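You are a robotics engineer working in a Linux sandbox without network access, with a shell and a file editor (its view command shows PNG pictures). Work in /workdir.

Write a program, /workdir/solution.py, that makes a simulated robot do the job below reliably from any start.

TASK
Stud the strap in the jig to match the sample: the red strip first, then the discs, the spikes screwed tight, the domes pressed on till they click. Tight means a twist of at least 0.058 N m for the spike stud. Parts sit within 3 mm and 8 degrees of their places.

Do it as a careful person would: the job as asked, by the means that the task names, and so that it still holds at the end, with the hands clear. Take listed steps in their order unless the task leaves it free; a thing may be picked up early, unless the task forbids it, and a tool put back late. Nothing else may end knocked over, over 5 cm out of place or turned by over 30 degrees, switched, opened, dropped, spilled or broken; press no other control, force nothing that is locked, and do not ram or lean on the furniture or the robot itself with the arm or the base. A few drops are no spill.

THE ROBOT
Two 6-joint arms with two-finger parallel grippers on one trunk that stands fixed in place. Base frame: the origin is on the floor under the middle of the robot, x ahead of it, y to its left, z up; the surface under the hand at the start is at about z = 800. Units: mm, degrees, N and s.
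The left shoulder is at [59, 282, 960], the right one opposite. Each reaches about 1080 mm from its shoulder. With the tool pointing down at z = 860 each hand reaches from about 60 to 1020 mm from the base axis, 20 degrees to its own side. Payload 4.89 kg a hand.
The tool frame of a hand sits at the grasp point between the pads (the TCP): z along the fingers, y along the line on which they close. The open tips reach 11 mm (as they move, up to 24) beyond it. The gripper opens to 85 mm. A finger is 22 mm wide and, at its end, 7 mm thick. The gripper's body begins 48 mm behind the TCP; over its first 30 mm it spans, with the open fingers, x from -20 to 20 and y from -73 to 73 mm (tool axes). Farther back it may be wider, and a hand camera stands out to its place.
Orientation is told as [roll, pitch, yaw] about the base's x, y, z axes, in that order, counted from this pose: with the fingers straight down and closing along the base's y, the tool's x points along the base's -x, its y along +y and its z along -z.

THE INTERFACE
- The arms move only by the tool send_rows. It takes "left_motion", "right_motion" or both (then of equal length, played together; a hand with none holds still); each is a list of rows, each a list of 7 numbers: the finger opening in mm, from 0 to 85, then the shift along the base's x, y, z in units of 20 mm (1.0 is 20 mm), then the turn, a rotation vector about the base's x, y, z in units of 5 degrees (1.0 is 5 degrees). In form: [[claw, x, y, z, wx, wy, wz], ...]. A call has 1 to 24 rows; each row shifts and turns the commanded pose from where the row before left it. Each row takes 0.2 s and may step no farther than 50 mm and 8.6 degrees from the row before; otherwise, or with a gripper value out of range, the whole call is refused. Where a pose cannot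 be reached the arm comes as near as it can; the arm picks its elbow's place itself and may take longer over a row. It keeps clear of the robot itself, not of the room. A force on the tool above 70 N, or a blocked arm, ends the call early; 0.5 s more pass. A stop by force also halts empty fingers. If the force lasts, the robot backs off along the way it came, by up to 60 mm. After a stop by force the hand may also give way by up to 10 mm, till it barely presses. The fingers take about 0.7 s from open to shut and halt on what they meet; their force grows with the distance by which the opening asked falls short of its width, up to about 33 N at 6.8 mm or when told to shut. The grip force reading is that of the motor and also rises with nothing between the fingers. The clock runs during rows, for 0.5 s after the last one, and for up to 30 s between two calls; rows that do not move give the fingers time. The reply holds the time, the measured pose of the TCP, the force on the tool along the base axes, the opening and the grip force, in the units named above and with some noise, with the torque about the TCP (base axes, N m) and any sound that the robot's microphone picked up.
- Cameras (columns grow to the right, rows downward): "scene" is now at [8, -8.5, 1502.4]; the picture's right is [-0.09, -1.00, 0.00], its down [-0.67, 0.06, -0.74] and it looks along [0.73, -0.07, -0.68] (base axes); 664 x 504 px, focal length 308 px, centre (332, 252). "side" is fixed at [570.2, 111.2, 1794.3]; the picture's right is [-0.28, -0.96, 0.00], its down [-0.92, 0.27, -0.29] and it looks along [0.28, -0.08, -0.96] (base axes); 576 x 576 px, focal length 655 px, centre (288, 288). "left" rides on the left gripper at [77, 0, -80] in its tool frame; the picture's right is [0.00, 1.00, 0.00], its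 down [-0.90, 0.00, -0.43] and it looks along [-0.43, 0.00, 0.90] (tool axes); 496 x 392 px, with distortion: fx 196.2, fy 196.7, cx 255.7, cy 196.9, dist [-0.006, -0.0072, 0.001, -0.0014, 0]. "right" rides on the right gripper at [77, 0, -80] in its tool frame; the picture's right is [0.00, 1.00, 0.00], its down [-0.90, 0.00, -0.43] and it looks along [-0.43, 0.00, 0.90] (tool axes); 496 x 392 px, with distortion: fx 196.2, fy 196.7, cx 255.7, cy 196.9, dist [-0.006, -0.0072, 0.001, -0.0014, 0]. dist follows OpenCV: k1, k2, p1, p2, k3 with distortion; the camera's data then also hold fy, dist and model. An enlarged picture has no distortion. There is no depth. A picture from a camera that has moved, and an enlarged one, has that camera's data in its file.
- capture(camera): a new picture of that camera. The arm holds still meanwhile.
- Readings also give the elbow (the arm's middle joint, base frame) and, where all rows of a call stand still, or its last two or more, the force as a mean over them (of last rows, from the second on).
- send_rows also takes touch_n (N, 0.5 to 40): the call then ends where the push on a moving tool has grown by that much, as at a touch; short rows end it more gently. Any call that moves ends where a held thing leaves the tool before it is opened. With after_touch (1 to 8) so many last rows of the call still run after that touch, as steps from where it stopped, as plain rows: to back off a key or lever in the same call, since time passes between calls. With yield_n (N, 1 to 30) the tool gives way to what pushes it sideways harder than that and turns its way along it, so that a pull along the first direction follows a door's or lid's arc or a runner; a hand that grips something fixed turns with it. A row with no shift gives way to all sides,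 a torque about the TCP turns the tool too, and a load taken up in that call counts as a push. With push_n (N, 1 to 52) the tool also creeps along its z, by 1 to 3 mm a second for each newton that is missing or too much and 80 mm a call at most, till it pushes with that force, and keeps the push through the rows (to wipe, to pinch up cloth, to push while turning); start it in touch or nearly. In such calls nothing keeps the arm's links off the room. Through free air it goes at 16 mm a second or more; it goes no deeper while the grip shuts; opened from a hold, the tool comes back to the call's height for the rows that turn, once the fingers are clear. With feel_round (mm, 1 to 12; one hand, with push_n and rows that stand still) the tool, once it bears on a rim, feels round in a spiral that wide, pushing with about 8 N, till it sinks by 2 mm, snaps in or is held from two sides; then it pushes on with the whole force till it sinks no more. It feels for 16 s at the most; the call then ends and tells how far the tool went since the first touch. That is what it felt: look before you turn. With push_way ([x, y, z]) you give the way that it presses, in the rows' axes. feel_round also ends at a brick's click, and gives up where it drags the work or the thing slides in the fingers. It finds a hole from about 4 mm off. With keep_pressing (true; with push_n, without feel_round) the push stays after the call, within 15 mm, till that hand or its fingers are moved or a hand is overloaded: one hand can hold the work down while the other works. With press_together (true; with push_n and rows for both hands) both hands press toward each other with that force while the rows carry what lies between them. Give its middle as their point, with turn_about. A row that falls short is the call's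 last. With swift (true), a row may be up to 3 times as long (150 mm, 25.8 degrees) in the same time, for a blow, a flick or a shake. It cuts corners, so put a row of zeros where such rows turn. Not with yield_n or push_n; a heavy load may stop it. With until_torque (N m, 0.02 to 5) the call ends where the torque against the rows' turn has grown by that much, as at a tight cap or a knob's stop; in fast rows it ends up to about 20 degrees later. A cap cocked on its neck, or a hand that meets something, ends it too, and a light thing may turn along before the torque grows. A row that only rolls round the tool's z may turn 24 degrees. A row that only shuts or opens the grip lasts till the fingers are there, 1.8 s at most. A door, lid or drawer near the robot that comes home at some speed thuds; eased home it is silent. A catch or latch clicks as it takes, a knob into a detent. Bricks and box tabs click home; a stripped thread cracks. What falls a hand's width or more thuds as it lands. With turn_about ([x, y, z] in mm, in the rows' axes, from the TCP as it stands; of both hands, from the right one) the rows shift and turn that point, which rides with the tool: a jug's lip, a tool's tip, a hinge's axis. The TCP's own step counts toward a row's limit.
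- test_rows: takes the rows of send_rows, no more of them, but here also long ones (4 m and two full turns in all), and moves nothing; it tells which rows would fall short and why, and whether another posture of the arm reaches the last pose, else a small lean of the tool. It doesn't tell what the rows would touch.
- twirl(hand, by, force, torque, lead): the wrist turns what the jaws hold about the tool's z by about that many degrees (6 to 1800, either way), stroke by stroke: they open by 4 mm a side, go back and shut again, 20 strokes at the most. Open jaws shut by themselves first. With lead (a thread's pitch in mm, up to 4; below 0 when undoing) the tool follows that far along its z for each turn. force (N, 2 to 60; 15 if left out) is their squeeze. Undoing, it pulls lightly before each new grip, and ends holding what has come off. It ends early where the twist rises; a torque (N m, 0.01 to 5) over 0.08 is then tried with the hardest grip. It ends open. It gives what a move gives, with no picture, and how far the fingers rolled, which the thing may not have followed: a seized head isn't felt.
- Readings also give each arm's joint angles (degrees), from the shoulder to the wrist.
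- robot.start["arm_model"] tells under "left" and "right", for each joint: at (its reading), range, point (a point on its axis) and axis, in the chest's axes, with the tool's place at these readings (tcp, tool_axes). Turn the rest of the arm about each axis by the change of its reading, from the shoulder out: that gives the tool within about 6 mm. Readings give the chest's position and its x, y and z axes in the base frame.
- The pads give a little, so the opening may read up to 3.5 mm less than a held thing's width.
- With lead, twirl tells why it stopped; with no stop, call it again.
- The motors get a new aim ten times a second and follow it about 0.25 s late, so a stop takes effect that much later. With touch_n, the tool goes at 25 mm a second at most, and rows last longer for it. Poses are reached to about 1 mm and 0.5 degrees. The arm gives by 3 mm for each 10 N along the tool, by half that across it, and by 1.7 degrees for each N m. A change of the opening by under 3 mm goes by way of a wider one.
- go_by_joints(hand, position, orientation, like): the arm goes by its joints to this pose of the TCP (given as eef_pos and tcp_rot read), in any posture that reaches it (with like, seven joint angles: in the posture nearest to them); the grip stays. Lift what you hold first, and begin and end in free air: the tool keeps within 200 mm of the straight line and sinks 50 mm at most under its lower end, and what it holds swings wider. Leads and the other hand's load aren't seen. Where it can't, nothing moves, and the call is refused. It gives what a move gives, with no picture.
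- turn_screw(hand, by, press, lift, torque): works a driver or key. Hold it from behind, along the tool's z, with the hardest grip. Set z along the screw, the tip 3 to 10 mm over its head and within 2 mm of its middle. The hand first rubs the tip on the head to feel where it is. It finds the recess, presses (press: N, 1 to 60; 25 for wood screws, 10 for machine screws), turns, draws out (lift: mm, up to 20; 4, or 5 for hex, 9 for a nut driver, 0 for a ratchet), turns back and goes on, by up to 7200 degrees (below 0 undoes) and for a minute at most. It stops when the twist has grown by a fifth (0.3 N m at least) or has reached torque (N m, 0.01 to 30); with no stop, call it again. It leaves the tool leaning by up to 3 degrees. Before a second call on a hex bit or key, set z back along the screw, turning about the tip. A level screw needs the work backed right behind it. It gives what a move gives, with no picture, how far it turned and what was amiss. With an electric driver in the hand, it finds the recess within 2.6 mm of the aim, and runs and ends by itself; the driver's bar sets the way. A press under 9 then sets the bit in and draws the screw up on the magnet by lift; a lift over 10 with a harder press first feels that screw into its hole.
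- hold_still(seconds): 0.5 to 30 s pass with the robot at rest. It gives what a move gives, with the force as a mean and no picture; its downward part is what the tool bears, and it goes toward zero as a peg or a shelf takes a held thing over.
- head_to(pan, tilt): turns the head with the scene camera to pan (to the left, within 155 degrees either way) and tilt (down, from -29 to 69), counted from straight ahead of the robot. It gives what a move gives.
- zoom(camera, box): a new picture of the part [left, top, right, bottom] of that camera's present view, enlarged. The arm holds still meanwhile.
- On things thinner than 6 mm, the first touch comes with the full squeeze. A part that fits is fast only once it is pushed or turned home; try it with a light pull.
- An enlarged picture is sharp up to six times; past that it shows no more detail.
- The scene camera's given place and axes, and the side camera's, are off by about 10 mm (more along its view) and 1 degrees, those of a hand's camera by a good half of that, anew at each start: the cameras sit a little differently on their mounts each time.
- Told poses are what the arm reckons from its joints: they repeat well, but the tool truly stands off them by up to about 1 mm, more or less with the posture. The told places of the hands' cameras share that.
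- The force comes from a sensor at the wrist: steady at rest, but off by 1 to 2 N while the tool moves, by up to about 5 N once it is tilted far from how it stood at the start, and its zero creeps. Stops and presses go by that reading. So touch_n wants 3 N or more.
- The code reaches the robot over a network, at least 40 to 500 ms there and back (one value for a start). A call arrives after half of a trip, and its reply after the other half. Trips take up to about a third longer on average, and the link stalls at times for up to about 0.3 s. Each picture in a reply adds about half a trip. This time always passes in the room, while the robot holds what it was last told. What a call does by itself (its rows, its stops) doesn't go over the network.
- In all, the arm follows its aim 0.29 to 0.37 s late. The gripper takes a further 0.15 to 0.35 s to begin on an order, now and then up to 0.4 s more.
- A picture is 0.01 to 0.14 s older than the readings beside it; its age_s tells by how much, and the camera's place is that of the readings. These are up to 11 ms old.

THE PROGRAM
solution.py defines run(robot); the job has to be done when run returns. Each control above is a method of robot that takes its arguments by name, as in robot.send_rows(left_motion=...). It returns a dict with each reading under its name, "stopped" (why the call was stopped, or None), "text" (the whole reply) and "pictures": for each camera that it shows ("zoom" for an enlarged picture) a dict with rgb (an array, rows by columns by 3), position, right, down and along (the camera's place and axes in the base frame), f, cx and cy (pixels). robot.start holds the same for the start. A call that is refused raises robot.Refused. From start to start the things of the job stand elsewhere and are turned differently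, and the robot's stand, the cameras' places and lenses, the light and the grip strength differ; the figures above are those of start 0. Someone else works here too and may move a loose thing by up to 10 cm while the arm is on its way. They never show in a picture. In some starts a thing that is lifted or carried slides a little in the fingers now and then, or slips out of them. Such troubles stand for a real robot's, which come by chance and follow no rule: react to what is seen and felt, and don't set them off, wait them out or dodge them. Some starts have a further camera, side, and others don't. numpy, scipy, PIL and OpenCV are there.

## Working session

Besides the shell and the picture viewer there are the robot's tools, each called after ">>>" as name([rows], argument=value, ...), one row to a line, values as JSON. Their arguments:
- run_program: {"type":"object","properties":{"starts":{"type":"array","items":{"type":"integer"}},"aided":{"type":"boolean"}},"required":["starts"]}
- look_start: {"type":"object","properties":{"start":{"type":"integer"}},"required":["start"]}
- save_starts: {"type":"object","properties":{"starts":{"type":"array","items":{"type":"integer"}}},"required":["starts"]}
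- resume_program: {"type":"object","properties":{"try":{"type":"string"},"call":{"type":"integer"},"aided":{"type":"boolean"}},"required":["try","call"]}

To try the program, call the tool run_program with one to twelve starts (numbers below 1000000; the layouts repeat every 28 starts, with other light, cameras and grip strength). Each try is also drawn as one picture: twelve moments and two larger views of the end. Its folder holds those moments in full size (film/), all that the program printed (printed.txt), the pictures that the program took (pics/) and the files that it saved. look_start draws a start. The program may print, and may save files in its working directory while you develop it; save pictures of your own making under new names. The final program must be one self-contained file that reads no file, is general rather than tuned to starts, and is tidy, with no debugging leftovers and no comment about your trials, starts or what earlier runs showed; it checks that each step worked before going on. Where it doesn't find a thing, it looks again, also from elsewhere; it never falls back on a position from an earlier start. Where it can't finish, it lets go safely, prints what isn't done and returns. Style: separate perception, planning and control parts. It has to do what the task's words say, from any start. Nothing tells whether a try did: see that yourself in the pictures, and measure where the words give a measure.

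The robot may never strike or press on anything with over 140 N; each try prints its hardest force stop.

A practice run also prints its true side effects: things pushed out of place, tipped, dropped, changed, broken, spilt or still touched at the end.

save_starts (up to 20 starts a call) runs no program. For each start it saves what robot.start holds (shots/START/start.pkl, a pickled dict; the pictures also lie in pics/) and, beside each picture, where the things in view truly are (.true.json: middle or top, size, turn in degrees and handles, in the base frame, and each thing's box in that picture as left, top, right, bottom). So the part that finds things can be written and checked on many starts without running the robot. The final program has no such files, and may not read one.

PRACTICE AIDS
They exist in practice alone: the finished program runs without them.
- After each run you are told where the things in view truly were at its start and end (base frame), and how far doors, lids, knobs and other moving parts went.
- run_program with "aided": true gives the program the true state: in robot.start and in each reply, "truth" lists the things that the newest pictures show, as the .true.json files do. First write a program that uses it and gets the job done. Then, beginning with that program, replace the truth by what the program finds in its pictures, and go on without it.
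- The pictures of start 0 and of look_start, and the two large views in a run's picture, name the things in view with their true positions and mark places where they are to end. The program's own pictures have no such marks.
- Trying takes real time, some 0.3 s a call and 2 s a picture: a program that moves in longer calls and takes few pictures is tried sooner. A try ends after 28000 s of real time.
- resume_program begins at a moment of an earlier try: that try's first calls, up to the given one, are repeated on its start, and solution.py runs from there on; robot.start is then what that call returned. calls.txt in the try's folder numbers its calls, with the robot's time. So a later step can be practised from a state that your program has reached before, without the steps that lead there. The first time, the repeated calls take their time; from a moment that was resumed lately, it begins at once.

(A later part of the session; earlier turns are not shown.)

```bash
cd /workdir; cat src/b_shapes.py; cat hooks.py
```

```text
# ---------------------------------------------------------------- the things
# The board's frame lies on its face under the middle post: x along the strap, z up.

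TABLE_HEIGHT = 800.0    # roughly; it is measured
PITCH = 34.0
POST_OFFSETS = [PITCH * k for k in range(-3, 4)]
BOARD_HALF = np.array([305.0, 118.0])
BOARD_THICKNESS = 8.7
STRAP_TOP = 4.0
REST_HEIGHT = 8.0       # of the rests that hold the strip and the discs ready
STRIP_REST = np.array([0.0, 80.0, REST_HEIGHT])
DISC_RESTS = [np.array([x, y, REST_HEIGHT]) for x in (200.0, 260.0) for y in (40.0, -35.0)]
DISC_AREA = np.mean(DISC_RESTS, axis=0)
SAMPLE = np.array([0.0, -90.0, 1.2])
STUD_AREA = np.array([-250.0, -30.0, 0.0])
THREAD_ENTRY = 1.0      # a spike sinks this far over its post before the thread takes
THREAD_PITCH = 0.7
TIGHT_TWIST = 0.058     # N m


def ring(radius, height, count=40):
    angles = np.arange(count) * 2 * np.pi / count
    return np.column_stack([radius * np.cos(angles), radius * np.sin(angles), np.full(count, height)])


def box(xs, ys, zs):
    return np.array(list(itertools.product(xs, ys, zs)), float)


def block(x, y, length, width, height):
    return box((x - length / 2, x + length / 2), (y - width / 2, y + width / 2), (-BOARD_THICKNESS, height))


def lathed(profile):
    return np.vstack([ring(radius, height) for radius, height in profile])


@dataclass(frozen=True, eq=False)
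class Shape:
    """A body that stands on its origin."""
    name: str
    hull: np.ndarray
    rims: tuple = ()    # round edges on flat faces: centre, radius, +1 on top or -1 underneath
    wall: float = 0.0   # height of the straight sides, by which it is gripped
    pieces: tuple = ()  # convex pieces whose outlines show in a picture, if not the whole hull

    @cached_property
    def height(self):
        return float(self.hull[:, 2].max())

    @cached_property
    def width(self):
        return float(np.ptp(self.hull[:, 1]))

    def middle(self, pose):
        return pose.origin + pose.z * self.height / 2

    def lowest(self, pose):
        return float(pose.to_world(self.hull)[:, 2].min())

    def resting(self, point, axes):
        """The pose with these axes whose middle is over a point of the ground."""
        pose = Pose(point - axes[:, 2] * self.height / 2, axes)
        return pose.shifted(UP * (point[2] - self.lowest(pose)))


def posts(heights, offsets=(0.0,)):
    """Posts that stand in a row."""
    feet = [X_AXIS * offset for offset in offsets]
    pieces = tuple(foot + lathed([(2.0, 0.0), (2.0, h - 1.8), (1.05, h)]) for foot, h in zip(feet, heights))
    return Shape("post", np.vstack(pieces), tuple((foot + UP * h, 1.05, 1) for foot, h in zip(feet, heights)), 0.0, pieces)


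BORE = ((np.zeros(3), 2.25, -1),)
DOME_CAP = [(7.1 * np.cos(a), 7.9 + 5.8 * np.sin(a)) for a in np.linspace(0, 1.5, 7)]
SPIKE = Shape("spike", lathed([(6.1, 0.0), (6.1, 10.0), (1.5, 24.4), (0.7, 26.0)]), BORE, 10.0)
DOME = Shape("dome", lathed([(7.1, 0.0)] + DOME_CAP), BORE, 8.0)
DISC = Shape("disc", lathed([(11.7, 0.0), (11.7, 2.7), (10.4, 4.0)]), ((UP * 4.0, 2.75, 1), (UP * 4.0, 10.4, 1)), 2.7)
STRIP = Shape("strip", box((-120, 120), (-15, 15), (0, 3)),
              tuple((np.array([x, 0.0, 3.0]), 2.75, 1) for x in POST_OFFSETS), 3.0,
              (box((-120, 120), (-15, 15), [3]),))
STUDS = (SPIKE, DOME)
POST_TOP = {SPIKE: 16.0, DOME: 13.0}    # of the post that takes such a stud

# The ways in which a loose part can rest: its tilts, and how many headings to try for each.
REST_POSES = {SPIKE: ((0, 1), (8, 8), (90, 28), (107, 28)),
              DOME: ((0, 1), (90, 16), (180, 1)),
              DISC: ((0, 1), (17, 8), (31, 12))}

# What is fixed on the board: jig, clamps, rests and the sample's card, strap and strip.
FIXTURES = ([block(0, 0, *(2 * BOARD_HALF), 0.0), block(0, 0, 312, 56, STRAP_TOP)]
            + [block(x, 0, 26, 24, 10.0) for x in (-144, 144)]
            + [block(x, 0, 15, 56, 6.0) for x in (-149, 149)]
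            + [block(x, STRIP_REST[1], 7, 25, REST_HEIGHT) for x in (-85, 85)]
            + [ring(7.0, 0.0) + rest for rest in DISC_RESTS]
            + [block(0, -80, 300, 66, SAMPLE[2]), block(*SAMPLE[:2], 280, 42, 5.2), block(*SAMPLE[:2], 240, 30, 8.2)])
# Room that is left to the tools which stand beyond the board's far end.
TOOL_CORNER = [block(470, 0, 280, 400, 70.0), block(530, 0, 160, 400, 125.0)]

# How things look from above: patches (x, y, length, width, colour), the later over the earlier.
DARK, WOOD, RED, WHITE = (60, 56, 54), (180, 140, 98), (180, 70, 65), (230, 228, 220)
BOARD_PLAN = [(0, 0, 660, 286, DARK), (0, 0, *(2 * BOARD_HALF), WOOD), (0, 0, 290, 42, DARK), (0, -80, 300, 66, WHITE),
              (*SAMPLE[:2], 280, 42, DARK), (*SAMPLE[:2], 240, 30, RED), (*STRIP_REST[:2], 240, 30, RED)]
HUES = {"red": 0.0, "brass": 48.0, "teal": 180.0}


@dataclass(eq=False)
class Part:
    """A thing where it was last seen, and how clearly it was seen there."""
    shape: Shape
    pose: Pose
    score: float = 1.0
    colour: str = ""

    @property
    def middle(self):
        return self.shape.middle(self.pose)

    @property
    def hull(self):
        return self.pose.to_world(self.shape.hull)

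    @property
    def lying(self):
        """Whether it is a stud that is not on its foot."""
        return self.shape in STUDS and self.pose.tilt > 30.0

    @property
    def propped(self):
        """Whether it is a flat part with one side up on something."""
        return self.shape not in STUDS and self.pose.tilt > 8.0


@dataclass(eq=False)
class Seat(Part):
    """Where a part is to end, and how far the post stands out there before it does."""
    stub: float = 0.0
    filled: bool = False


# ---------------------------------------------------------------- the hand's shape

TOOL_DOWN = np.diag([-1.0, 1.0, -1.0])
PAD_HALF_WIDTH = 11.0
WIDE_OPEN = 85.0


def tool_axes(heading, lean=0.0):
    """The camera looks along the heading; a positive lean points the fingers that way too."""
    return upright(heading, -lean) @ TOOL_DOWN


def fingertip(opening):
    """How far the fingertips reach beyond the TCP."""
    return float(np.sqrt(57.0 ** 2 - (opening / 2 - 5.5) ** 2) - 32.7)


def finger_boxes(opening):
    """Ranges of x, y and z in the tool frame: pad, finger and linkage on either side."""
    half, tip = opening / 2, fingertip(opening)
    one_side = [((-11, 11), (half, half + 7.5), (tip - 38, tip)),
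                ((-11, 11), (half + 7.5, half + 15), (tip - 38, tip - 14)),
                ((-20, 20), (half + 3, half + 33), (-78, tip - 36))]
    return one_side + [(xs, (-ys[1], -ys[0]), zs) for xs, ys, zs in one_side]


BODY_BOXES = [((-20, 20), (-50, 50), (-78, -48)),        # palm
              ((-38, 38), (-38, 38), (-200, -78)),       # motor and flange
              ((-58, -36), (-20, 20), (-130, -82)),      # box on its back
              ((62, 100), (-16, 16), (-112, -74)),       # camera
              ((-50, 50), (-50, 50), (-300, -200))]      # wrist




# ================================================================ development only
import time as _time, traceback as _tb, pickle as _pk, random as _rnd
np.set_printoptions(precision=2, suppress=True, linewidth=200)
_T0 = _time.time()
_CAP = 5200
_INJECT = 0.42
class _Cap(BaseException): pass
class _Spy:
    def __init__(s, r):
        s._r = r; s.start = r.start; s.Refused = r.Refused; s.truth = {}; s.last_truth = []; s.t = 0; s.npic = 0; s.calls = 0; s.inject = 0; s.ninj = 0
    def __getattr__(s, n):
        f = getattr(s._r, n)
        def g(**k):
            if _time.time() - _T0 > _CAP: raise _Cap()
            h = _JOB and _JOB.hand
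            if n == 'send_rows' and h and h.grip and h.claw == 0 and len(k) == 1 and _tb.extract_stack()[-5].name == 'move' and s.ninj < 5 and _rnd.random() < s.inject:
                key, rows = next(iter(k.items())); c = _rnd.randint(1, len(rows))
                if c <= 19:
                    s.ninj += 1; w = h.grip.width + 4
                    f(**{key: rows[:c] + [[0.0] * 7] + [[w] + [0.0] * 6] * 4}); r = f(**{key: [[0.0] * 7]}); s.calls += 2
                    r = dict(r); r['stopped'] = 'the held thing left the tool (INJECTED)'; _log('      ! INJECTED', h.grip.shape.name, _JOB.board.to_local(r[h.side + '_eef_pos']).round())
                    return r
            r = f(**k); s.calls += 1
            if 't' in r: s.t = r['t']
            if r.get('pictures'):
                s.npic += 1
                T = r.get('truth') or []; s.last_truth = T if isinstance(T, list) else T['things']
            st = r.get('stopped') or ''
            if 'changed by as much' in st: st = ''
            if st or r.get('heard'):
                _log('      !', st[:90], r.get('heard') or '')
            return r
        return g
_SPY = None; _JOB = None; _REC = []
_print = print
def _log(*a):
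    with open('log.txt', 'a') as f: _print('[%4.0f|%4.0f|c%d]' % (_SPY.t, _time.time() - _T0, _SPY.calls), *a, file=f)
def print(*a):
    _log('>>>', *a)
    if not str(a[0]).startswith('a spike is tight'): _print('%.0f' % _SPY.t, *a, flush=True)
def _truth(name, near, r=30):
    L = [t for t in _SPY.last_truth if name in t['name'] and 'board' not in t['name'] and gap(t['centre'], near) < r]
    return min(L, key=lambda t: gap(t['centre'], near), default=None)
_NAME = {'spike': 'spike stud', 'dome': 'dome stud', 'disc': 'concho', 'strip': 'red leather'}
def _cmp(p):
    if p is None: return 'None'
    t = _truth(_NAME[p.shape.name], p.middle)
    s = '%s%s %.2f at %s tilt %.0f' % (p.shape.name, ' ' + p.colour if p.colour else '', p.score, _JOB.board.to_local(p.middle).round(1), p.pose.tilt)
    return s + (' err %s true tilt %s' % ((p.middle - t['centre']).round(1), t.get('tilt')) if t else '')
def _hs(h): return 'g%.1f/%.0f F%s' % (h.opening, h._read('grip_force'), h._read('force'))
def _wrap(cls, name, before=None, after=None):
    f = getattr(cls, name)
    def g(self, *a, **k):
        if before: before(self, *a, **k)
        r = f(self, *a, **k)
        if after: after(self, r, *a, **k)
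        return r
    setattr(cls, name, g)
def _rec(kind, pics, **k):
    _REC.append(dict(kind=kind, board=(_JOB.board.origin, _JOB.board.axes), truth=_SPY.last_truth, pics=[(p.index, p.camera.origin, p.camera.axes, p.focal, p.centre) for p in pics], **k))
    _pk.dump(_REC, open('rec.pkl', 'wb'))
_wrap(Hand, 'look', after=lambda s, r, *a: setattr(r, 'index', _SPY.npic))
_wrap(Scout, 'views', after=lambda s, r, targets, width, *a, **k: _rec('views', r, targets=np.array(targets), width=width, caller=_tb.extract_stack()[-3].name))
_wrap(Scout, 'calibrate', after=lambda s, r, a: _log('cal', s.hand.side, s.hand.mount_error.origin, turn_between(np.eye(3), s.hand.mount_error.axes), 'board', s.board.origin, 'herr %.2f' % s.hand.height_error))
_wrap(Scout, 'touch', after=lambda s, r, spot, a: _log('  touch', spot, 'felt %.2f' % r))
_wrap(Scout, 'read_sample', after=lambda s, r, a: _log('sample', [p.colour or '%s %.2f' % (p.shape.name, p.score) for p in s.sample]))
def _cl(s, r, p, *a): _log('  close', s.hand.side, 'guess %s %.2f t%.0f %s ->' % (p.shape.name, p.score, p.pose.tilt, s.board.to_local(p.middle)[:2].round()), _cmp(r))
_wrap(Scout, 'see_strip', after=_cl); _wrap(Scout, 'see_small_part', after=_cl)
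_wrap(Scout, 'search', before=lambda s, sh, around, most, *a: _log('search', [x.name for x in sh], s.board.to_local(around).round(), most))
def _mv(s, part, pick): _log('take', s.hand.side, part.shape.name, 'lean %.0f head %.0f x %.1f hold %.1f' % (np.degrees(np.arcsin(-pick.tool.axes[2, 0])), bearing(-pick.tool.axes[:, 0]), pick.grip.pose.origin[0], pick.grip.hold))
_wrap(Job, 'take', before=_mv, after=lambda s, r, *a: _log('  taken', _hs(s.hand), s.hand.grip.pose.origin))
_wrap(Job, 'put_down', before=lambda s, m: _log('put down', s.board.to_local(m.spot)[:2], 'head %.0f tilt %.0f fall %.1f' % (m.heading, m.tilt, s.hand.grip.fall(m.tilt))))
_wrap(Job, 'make_fast', before=lambda s, seat, tool: _log('  down at', s.board.to_local(seat.pose.origin)[0].round(), 'off', s.hand.pose.origin - tool.origin, 'fall %.1f lean %.1f' % (s.hand.grip.fall(), 180 - tool.tilt), _hs(s.hand)), after=lambda s, r, *a: r or _log('  NOT FAST'))
_wrap(Hand, 'tug', after=lambda s, r: _log('  tug', r, _hs(s)))
_TW = []
_tw = Hand.twist.fget
def _twist(s):
    r = _tw(s); _TW.append(r); return r
Hand.twist = property(_twist)
_wrap(Hand, 'tighten', before=lambda s: _TW.clear(), after=lambda s, r: _log('  tighten %.3f' % r, np.array(_TW), 'roll %.0f' % s.arm.roll(s.pose), _hs(s)))
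_fn = find_near
def find_near(shape, pose, pictures, *a, **k):
    r = _fn(shape, pose, pictures, *a, **k); who = _tb.extract_stack()[-2].name
    if who == 'inspect': _log('  inspect', _cmp(r), 'off', r.pose.origin - pose.origin, 'tilt %.1f' % r.pose.tilt)
    elif who in ('locate', 'read_sample'): _log('  ', who, '%.2f' % r.score, r.pose.origin - pose.origin)
    return r
_run = run
_init = Job.__init__
def _ini(s, r):
    global _JOB
    _init(s, r); _JOB = s
Job.__init__ = _ini
def run(robot):
    global _SPY, _T0
    _T0 = _time.time(); _SPY = _Spy(robot)
    _rnd.seed()
    if _rnd.random() < _INJECT: _SPY.inject = 0.25
    _log('inject', _SPY.inject)
    try: _run(_SPY)
    except _Cap: print('CAP')
    except Exception: print(_tb.format_exc())
    print('end', _SPY.npic, 'pictures', 'inject', _SPY.ninj)
```

```bash
cd /workdir; cat src/c_percep.py
```

```text
# ---------------------------------------------------------------- perception

class Picture:
    """A picture without distortion, and where its camera was."""

    def __init__(self, data, mount_error=Pose(np.zeros(3)), height_error=0.0):
        self.rgb = np.ascontiguousarray(data["rgb"][..., :3])
        self.focal = float(data["f"])
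        self.centre = np.array([data["cx"], data["cy"]]) - 0.5
        axes = Rotation.from_matrix(np.column_stack([data["right"], data["down"], data["along"]]))
        self.told = Pose(np.array(data["position"], float) - UP * height_error, axes.as_matrix())
        self.camera = self.told @ mount_error
        self._edge_fields = {}

    def project(self, points):
        local = self.camera.to_local(points)
        return local[..., :2] / np.maximum(local[..., 2:], 1.0) * self.focal + self.centre

    def rays(self, pixels):
        slopes = (pixels - self.centre) / self.focal
        rays = np.concatenate([slopes, np.ones_like(slopes[..., :1])], -1) @ self.camera.axes.T
        return rays / np.linalg.norm(rays, axis=-1, keepdims=True)

    def scale(self, point):
        """Pixels for each mm at a point."""
        return self.focal / max(self.camera.to_local(point)[2], 1.0)

    def contains(self, pixels, margin=0):
        size = np.array(self.rgb.shape[1::-1])
        return np.all((pixels >= margin) & (pixels <= size - 1 - margin), axis=-1)

    def sample(self, pixels, image=None):
        pixels = np.asarray(pixels, np.float32)
        return cv2.remap(self.smooth if image is None else image, pixels[..., 0], pixels[..., 1],
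                         cv2.INTER_LINEAR, borderMode=cv2.BORDER_REPLICATE)

    @cached_property
    def smooth(self):
        return cv2.GaussianBlur(self.rgb.astype(np.float32), (0, 0), 0.8)

    def edge_field(self, spread=0.0):
        """Crisp edges as complex numbers: twice their normal's angle, nearly whatever their contrast."""
        spread = round(spread * 2) / 2
        if spread not in self._edge_fields:
            if spread:
                sharp = self.edge_field()
                blurred = cv2.GaussianBlur(np.dstack([sharp.real, sharp.imag]), (0, 0), spread)
                edges = (blurred[..., 0] + 1j * blurred[..., 1]) * np.hypot(1.0, spread / 1.5)
            else:
                gradient = cv2.Scharr(self.smooth, -1, 1, 0) / 32 + 1j * cv2.Scharr(self.smooth, -1, 0, 1) / 32
                energy = (np.abs(gradient) ** 2).sum(-1)
                edges = (gradient ** 2).sum(-1) / (energy + 2 * cv2.GaussianBlur(energy, (0, 0), 3.5) + 0.3)
            self._edge_fields[spread] = edges.astype(np.complex64)
        return self._edge_fields[spread]

    @cached_property
    def glints(self):
        """How much each pixel, or one next to it, is a small white spot."""
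        light = cv2.GaussianBlur(np.log(self.rgb.min(-1).astype(np.float32) + 20), (0, 0), 1.0)
        xx, yy, xy = (cv2.Sobel(light, -1, *order) for order in ((2, 0), (0, 2), (1, 1)))
        return cv2.dilate(-(xx + yy) / 2 - np.hypot((xx - yy) / 2, xy), np.ones((3, 3), np.uint8))


def resample_loop(points, pixels, step):
    """Evenly spaced points of a closed curve, with their normals in the picture."""
    points, pixels = np.vstack([points, points[:1]]), np.vstack([pixels, pixels[:1]])
    sides = np.diff(pixels, axis=0)
    lengths = np.hypot(*sides.T) + 1e-9
    ends = np.cumsum(lengths)
    count = max(int(ends[-1] / step), 6)
    along = (np.arange(count) + 0.5) * ends[-1] / count
    side = np.searchsorted(ends, along)
    back = ((ends[side] - along) / lengths[side])[:, None]
    return points[side + 1] * (1 - back) + points[side] * back, sides[side, ::-1] * [1, -1] / lengths[side, None]


def outline(shape, pose, picture, step):
    """Points on the edges that a shape shows in a picture (about step mm apart), and their normals."""
    step *= picture.scale(pose.origin)
    loops = []
    for piece in shape.pieces or (shape.hull,):
        points = pose.to_world(piece)
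        pixels = picture.project(points)
        order = cv2.convexHull(pixels.astype(np.float32), returnPoints=False)[:, 0]
        loops.append(resample_loop(points[order], pixels[order], step))
    sight = unit(pose.to_local(picture.camera.origin))
    for centre, radius, side in shape.rims:
        if side * sight[2] > 0.3:
            rim = pose.to_world(centre + ring(radius, 0.0, 24))
            loops.append(resample_loop(rim, picture.project(rim), step / 2))
    return tuple(np.vstack(part) for part in zip(*loops))


def edge_weights(normals):
    """What an edge field is multiplied with to tell how well it agrees with these normals."""
    return ((normals[:, 0] - 1j * normals[:, 1]) ** 2).astype(np.complex64)


def agreement(shape, pose, pictures):
    """For each picture, how much of the outline lies on edges: about 0 by chance, 0.5 at best."""
    scores = []
    for picture in pictures:
        points, normals = outline(shape, pose, picture, 0.7)
        pixels = picture.project(points)
        keep = picture.contains(pixels, 2)
        if keep.sum() < 0.25 * len(keep):
            scores.append(0.0)
            continue
        columns, rows = np.rint(pixels[keep]).astype(int).T
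        scores.append(float((picture.edge_field(0.5)[rows, columns] * edge_weights(normals[keep])).real.mean()))
    return np.array(scores)


def agreement_map(shape, pose, pictures, shifts, spread):
    """The mean agreement for many small shifts of one pose, tolerant by spread mm."""
    total = np.zeros(len(shifts))
    middle = shape.middle(pose)
    for picture in pictures:
        points, normals = outline(shape, pose, picture, 2.2 * spread)
        edges = picture.edge_field(spread * picture.scale(middle))
        offsets = np.rint(picture.project(points) - picture.project(middle)).astype(np.int32)
        centres = np.rint(picture.project(middle + shifts)).astype(np.int32)
        columns, rows = (centres[:, None, k] + offsets[:, k] for k in (0, 1))
        inside = (columns >= 0) & (columns < edges.shape[1]) & (rows >= 0) & (rows < edges.shape[0])
        values = edges.take(rows * edges.shape[1] + columns, mode="clip") * inside
        total += (values @ edge_weights(normals)).real / max(len(points), 1)
    return total / len(pictures)


def nearest_edges(picture, pixels, normals, reach):
    """How far along each normal the nearest clear edge lies (pixels), and how clear it is."""
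    steps = np.arange(-np.ceil(reach) - 1.5, np.ceil(reach) + 1.6, 0.5)
    line = pixels[:, None] + steps[None, :, None] * normals[:, None]
    tangents = (normals[:, ::-1] * [1, -1])[:, None]
    profile = sum(picture.sample(line + k * tangents) for k in (-1.2, 0.0, 1.2)) / 3
    slope = np.linalg.norm(profile[:, 2:] - profile[:, :-2], axis=-1)
    before, here, after, offsets = slope[:, :-2], slope[:, 1:-1], slope[:, 2:], steps[2:-2]
    merit = np.sqrt(here) * ((here >= before) & (here > after)) * np.exp(-(offsets / reach) ** 2)
    best = np.arange(len(pixels)), merit.argmax(1)
    fraction = (before[best] - after[best]) / np.minimum(2 * (before[best] + after[best] - 2 * here[best]), -1e-6)
    clarity = (merit[best] > 0) * here[best] / (here[best] + 3.0)
    return offsets[best[1]] + 0.5 * np.clip(fraction, -0.5, 0.5), clarity


def fit_outline(shape, pose, pictures, freedom, reaches=(1.2, 0.9, 0.7, 0.5, 0.4, 0.3)):
    """Move a pose until its outline lies on the pictures' edges.

    freedom tells how far it may well be off: three shifts (mm) and three turns (degrees).
    """
    stiffness = np.diag(1.0 / np.maximum(freedom, 1e-3) ** 2)
    moved = np.zeros(6)
    for reach in reaches:
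        pivot = shape.middle(pose)
        normal_matrix, pull = stiffness.copy(), -stiffness @ moved
        for picture in pictures:
            scale = picture.scale(pivot)
            points, normals = outline(shape, pose, picture, max(0.5, 1.5 / scale))
            pixels = picture.project(points)
            offsets, clarity = nearest_edges(picture, pixels, normals, max(reach * scale, 1.5))
            clarity = clarity * picture.contains(pixels, 4)
            by_shift = np.column_stack([((picture.project(points + 0.1 * axis) - pixels) * normals).sum(1)
                                        for axis in np.eye(3)]) / (0.1 * scale)
            slopes = np.hstack([by_shift, np.radians(np.cross(points - pivot, by_shift))])
            offsets = offsets / scale
            weights = clarity / (1 + (offsets / (0.5 * reach)) ** 2) / 0.3 ** 2
            normal_matrix += slopes.T @ (slopes * weights[:, None])
            pull += slopes.T @ (weights * offsets)
        step = np.linalg.solve(normal_matrix, pull)
        moved += step
        pose = pose.turned(turn_by(step[3:]), pivot).shifted(step[:3])
    return pose


def grid(half, step, heights=(0.0,)):
    """Shifts that cover a square."""
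    line = np.arange(-half, half + 1e-6, step)
    return np.array(list(itertools.product(line, line, heights)))


def rest_axes(shape):
    return [upright(360.0 * k / count, tilt) for tilt, count in REST_POSES[shape] for k in range(count)]


def refine_part(shape, pose, pictures):
    pose = fit_outline(shape, pose, pictures, (2, 2, 1, 8, 8, 15), (1.6, 1.3, 1.0, 0.8, 0.6, 0.5, 0.4, 0.3))
    return Part(shape, pose, float(agreement(shape, pose, pictures).mean()))


def apart(sightings, distance):
    """The best sightings, no two of them closer than the distance."""
    kept = []
    for sighting in sorted(sightings, key=lambda s: -s.score):
        if all(gap(sighting.middle, other.middle) > distance for other in kept):
            kept.append(sighting)
    return kept


def search_parts(shapes, pictures, centre, half, ground, most):
    """Parts that rest in a square, likeliest first; ground gives the height under points."""
    tiles = int(np.ceil(half / 24))
    reach = half / tiles
    guesses = []
    for offset in grid(half - reach, 2 * reach):
        places = centre + offset + grid(reach, 1.0)
        places[:, 2] = ground(places)
        anchor = np.append((centre + offset)[:2], places[:, 2].mean())
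        for shape in shapes:
            for axes in rest_axes(shape):
                pose = shape.resting(anchor, axes)
                scores = agreement_map(shape, pose, pictures, places - anchor, 0.7)
                for _ in range(2):
                    best = scores.argmax()
                    guesses.append(Part(shape, pose.shifted(places[best] - anchor), scores[best]))
                    scores[np.linalg.norm(places - places[best], axis=1) < 10] = -1
    refined = []
    for spot in apart(guesses, 9)[:most]:
        for shape in shapes:
            rivals = [g for g in guesses if g.shape is shape and gap(g.middle, spot.middle) <= 9]
            rivals.sort(key=lambda g: -g.score)
            refined += [refine_part(shape, rival.pose, pictures) for rival in rivals[:3]]
    return apart(refined, 10)


def search_tips(pictures, centre, half, ground):
    """Upright spikes in a square. They mirror what is around them, but their tips glint in every picture."""
    feet = (centre + grid(half, 0.5)).reshape(-1, int(4 * half) + 1, 3)
    feet[..., 2] = ground(feet)
    views = [(picture, picture.project(feet + UP * SPIKE.height)) for picture in pictures]
    inside = np.array([picture.contains(pixels) for picture, pixels in views])
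    glints = np.where(inside, [picture.sample(pixels, picture.glints) for picture, pixels in views], np.inf).min(0)
    glints[inside.sum(0) < 2] = 0.0
    spikes = apart([Part(SPIKE, Pose(foot), glint) for foot, glint in zip(feet[glints > 0.13], glints[glints > 0.13])], 10)
    for spike in spikes:
        spike.score = 0.5 * spike.score + refine_part(SPIKE, spike.pose, pictures).score
    return spikes


def likeliest(shape, poses, pictures, half, heights):
    """The best of some poses, each shifted all over a square, and how far apart the shifts were."""
    spread = max(half / 12, 0.4)
    shifts = grid(half, spread, heights)
    scores = np.array([agreement_map(shape, pose, pictures, shifts, spread) for pose in poses])
    best, shift = np.unravel_index(scores.argmax(), scores.shape)
    return poses[best].shifted(shifts[shift]), spread


def yawed(pose, angles):
    return [pose.turned(turn(UP, angle), pose.origin) for angle in angles]


def find_near(shape, pose, pictures, half, freedom, yaws=(0.0,), heights=(0.0,)):
    """The shape where it is found within a square around a pose."""
    pose, spread = likeliest(shape, yawed(pose, yaws), pictures, half, heights)
    pose = fit_outline(shape, pose, pictures, freedom, np.geomspace(3 * spread, 0.3, 7))
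    return Part(shape, pose, float(agreement(shape, pose, pictures).mean()))


def redness(colours):
    return np.log((colours[..., 0] + 10.0) / (colours[..., 1] + 10.0))


def ends_show(strip, pictures):
    """Whether the red stops at both ends of the strip, which it does not if the pose is one hole off."""
    def red_at(x):
        points = strip.pose.to_world(box([x], np.linspace(-9, 9, 5), [STRIP.height]))
        seen = [(picture, picture.project(points)[None]) for picture in pictures]
        values = [np.median(redness(picture.sample(pixels))) for picture, pixels in seen if picture.contains(pixels).all()]
        return np.median(values) if values else np.nan

    return all(red_at(114.0 * end) - red_at(126.0 * end) > 0.12 for end in (-1, 1))


def fit_strip(pose, pictures):
    """The strip near a pose, level or propped up along one side."""
    sightings = []
    for roll in (0, 12, -12, 24, -24, 36, -36):
        rolled = Pose(pose.origin, upright(bearing(pose.axes[:, 0])) @ turn(X_AXIS, roll))
        rough = likeliest(STRIP, yawed(rolled, np.arange(-2.4, 2.5, 0.8)), pictures, 15, np.arange(-16, 13, 4))[0]
        sightings.append(find_near(STRIP, rough, pictures, 6, (2, 2, 3, 4, 4, 1), (-0.4, 0, 0.4), (-4, -2, 0, 2, 4)))
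        if sightings[-1].score > 0.48:
            break
    return max(sightings, key=lambda strip: strip.score)


def colour_at(points, pictures):
    """The name of the commonest colour at some points."""
    colours = np.vstack([picture.sample(picture.project(points)[None])[0] for picture in pictures])
    hue, saturation, _ = cv2.cvtColor(colours[None] / 255, cv2.COLOR_RGB2HSV)[0].T
    distances = np.abs((hue[:, None] - list(HUES.values()) + 180) % 360 - 180)
    return list(HUES)[np.bincount(distances.argmin(1), saturation, len(HUES)).argmax()]


def disc_colour(pose, pictures):
    return colour_at(pose.to_world(ring(8.6, DISC.height)), pictures)


def read_post(foot, pictures):
    """The parts that the sample has at one post, from its strip upward."""
    pictures = [picture for picture in pictures if picture.contains(picture.project(foot.origin), 14 * picture.scale(foot.origin))]
    if not pictures:
        raise Setback("the sample was not wholly in view")
    colour, parts = disc_colour(foot, pictures), []
    if colour != "red":
        parts.append(Part(DISC, foot, colour=colour))
        foot = foot.shifted(UP * DISC.height)
    studs = [find_near(shape, foot, pictures, 4, (1, 1, 1, 1, 1, 1)) for shape in STUDS]
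    return parts + [max(studs, key=lambda stud: stud.score)]


def plan_view(picture, centre, half, cell):
    """A picture redrawn as seen from above on a level square, and which cells it covers."""
    line = np.arange(-half, half + 1e-6, cell)
    places = centre + np.dstack([*np.meshgrid(line, line), np.zeros((len(line),) * 2)])
    pixels = picture.project(places)
    blur = max(0.4 * cell * picture.scale(centre), 0.4)
    view = picture.sample(pixels, cv2.GaussianBlur(picture.rgb.astype(np.float32), (0, 0), blur))
    return view, picture.contains(pixels), places


def match_plan(patches, picture, centre, half, cell, headings):
    """Where a plan of coloured patches lies on the level of the centre: its pose and how well it fits."""
    size = np.array(patches[0][2:4])
    view, covered, places = plan_view(picture, centre, half + np.hypot(*size) / 2, cell)
    view[~covered] = np.median(view[covered], axis=0)
    line = np.arange(-np.hypot(*size) // (2 * cell) + 1, np.hypot(*size) // (2 * cell)) * cell
    best = (-1.0, None)
    for heading in headings:
        local = np.dstack(np.meshgrid(line, line)) @ upright(heading)[:2, :2]
        plan, inside = np.zeros((len(line), len(line), 3), np.float32), (np.abs(local) <= size / 2).all(-1)
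        for x, y, length, width, colour in patches:
            plan[(np.abs(local - (x, y)) <= (length / 2, width / 2)).all(-1)] = colour
        scores = np.nan_to_num(cv2.matchTemplate(view, plan, cv2.TM_CCOEFF_NORMED, mask=inside.astype(np.float32)), posinf=0)
        _, score, _, (column, row) = cv2.minMaxLoc(scores)
        if score > best[0]:
            best = score, Pose(places[row + len(line) // 2, column + len(line) // 2], upright(heading))
    return best[1], best[0]


def spot_strip(picture, centre, half, ignore):
    """Where on the level of the centre a bar of the strip's size is reddest against its surroundings."""
    cell = 3.0
    view, covered, places = plan_view(picture, centre, half, cell)
    red, covered = redness(view), covered & ~ignore(places)
    red[~covered] = np.median(red[covered])
    line, best = np.arange(-46, 47) * cell, (-np.inf, None)
    for heading in np.arange(0.0, 180.0, 1.5):
        local = np.abs(np.dstack(np.meshgrid(line, line)) @ upright(heading)[:2, :2])
        inside, bordered = (np.clip((size - local) / cell + 0.5, 0, 1).prod(-1) for size in ((120, 15), (132, 24)))
        border = bordered - inside
        _, score, _, (column, row) = cv2.minMaxLoc(cv2.filter2D(red, -1, inside / inside.sum() - border / border.sum()))
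        if score > best[0]:
            best = score, Pose(places[row, column], upright(heading))
    return Part(STRIP, best[1], best[0])


def sight_posts(picture, strap):
    """The bare posts that a picture shows near the strap's pose: their middles on the strap, and their pixels."""
    lengths = [top - STRAP_TOP for top in POST_TOP.values()]
    row, sight = posts([np.mean(lengths)] * len(POST_OFFSETS), POST_OFFSETS), picture.rays(np.array(picture.rgb.shape[1::-1]) / 2)
    guesses = [find_near(row, strap.shifted(sight * depth), [picture], 14, (3, 3, 3, 0.05, 0.5, 1), (-1.5, 0, 1.5))
               for depth in range(-15, 16, 5)]
    strap, sightings = max(guesses, key=lambda guess: guess.score).pose, []
    for offset in POST_OFFSETS:
        foot = strap @ Pose(X_AXIS * offset)
        if picture.contains(picture.project(foot.origin + UP * 5), 7 * picture.scale(foot.origin)):
            seen = max((find_near(posts([length]), foot, [picture], 2.4, (1, 1, 0.01, 0.01, 0.01, 0.01)) for length in lengths),
                       key=lambda post: post.score)
            if seen.score > 0.25:
                sightings.append((picture, np.array([offset, 0.0, seen.shape.height / 2]), picture.project(seen.middle)))
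    return sightings


def fit_mount(sightings, strap):
    """How the camera sits off its told place, where on its level the strap is, and by how far each sighting misses."""
    doubts = np.array([5, 5, 8, 0.6, 0.6, 0.6, 20, 20, 3])

    def misses(values):
        error = Pose(values[:3], turn_by(values[3:6]))
        moved = Pose(strap.origin + flat(values[6:8]), upright(bearing(strap.axes[:, 0]) + values[8]))
        offsets = []
        for picture, middle, pixel in sightings:
            picture.camera = picture.told @ error
            offsets.append((picture.project(moved.to_world(middle)) - pixel) / picture.scale(moved.to_world(middle)))
        return error, moved, np.reshape(offsets, (-1, 2))

    best = least_squares(lambda values: np.append(misses(values)[2] / 0.15, values / doubts), np.zeros(9),
                         loss="soft_l1", x_scale=doubts)
    error, moved, offsets = misses(best.x)
    return error, moved, np.linalg.norm(offsets, axis=1)


def track_posts(pictures, strap):
    """Sightings of the posts by a camera that sits off its told place; each picture helps to read the next."""
    error, sightings = Pose(np.zeros(3)), []
    for picture in pictures:
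        picture.camera = picture.told @ error
        sightings += sight_posts(picture, strap)
        error, strap, misses = fit_mount(sightings, strap)
    sightings = [sighting for sighting, miss in zip(sightings, misses) if miss < 0.6]
    if len(sightings) < 2 * len(pictures) or len({id(sighting[0]) for sighting in sightings}) < len(pictures) - 1:
        raise Setback("too few posts were made out to calibrate a camera by")
    return sightings, strap
```

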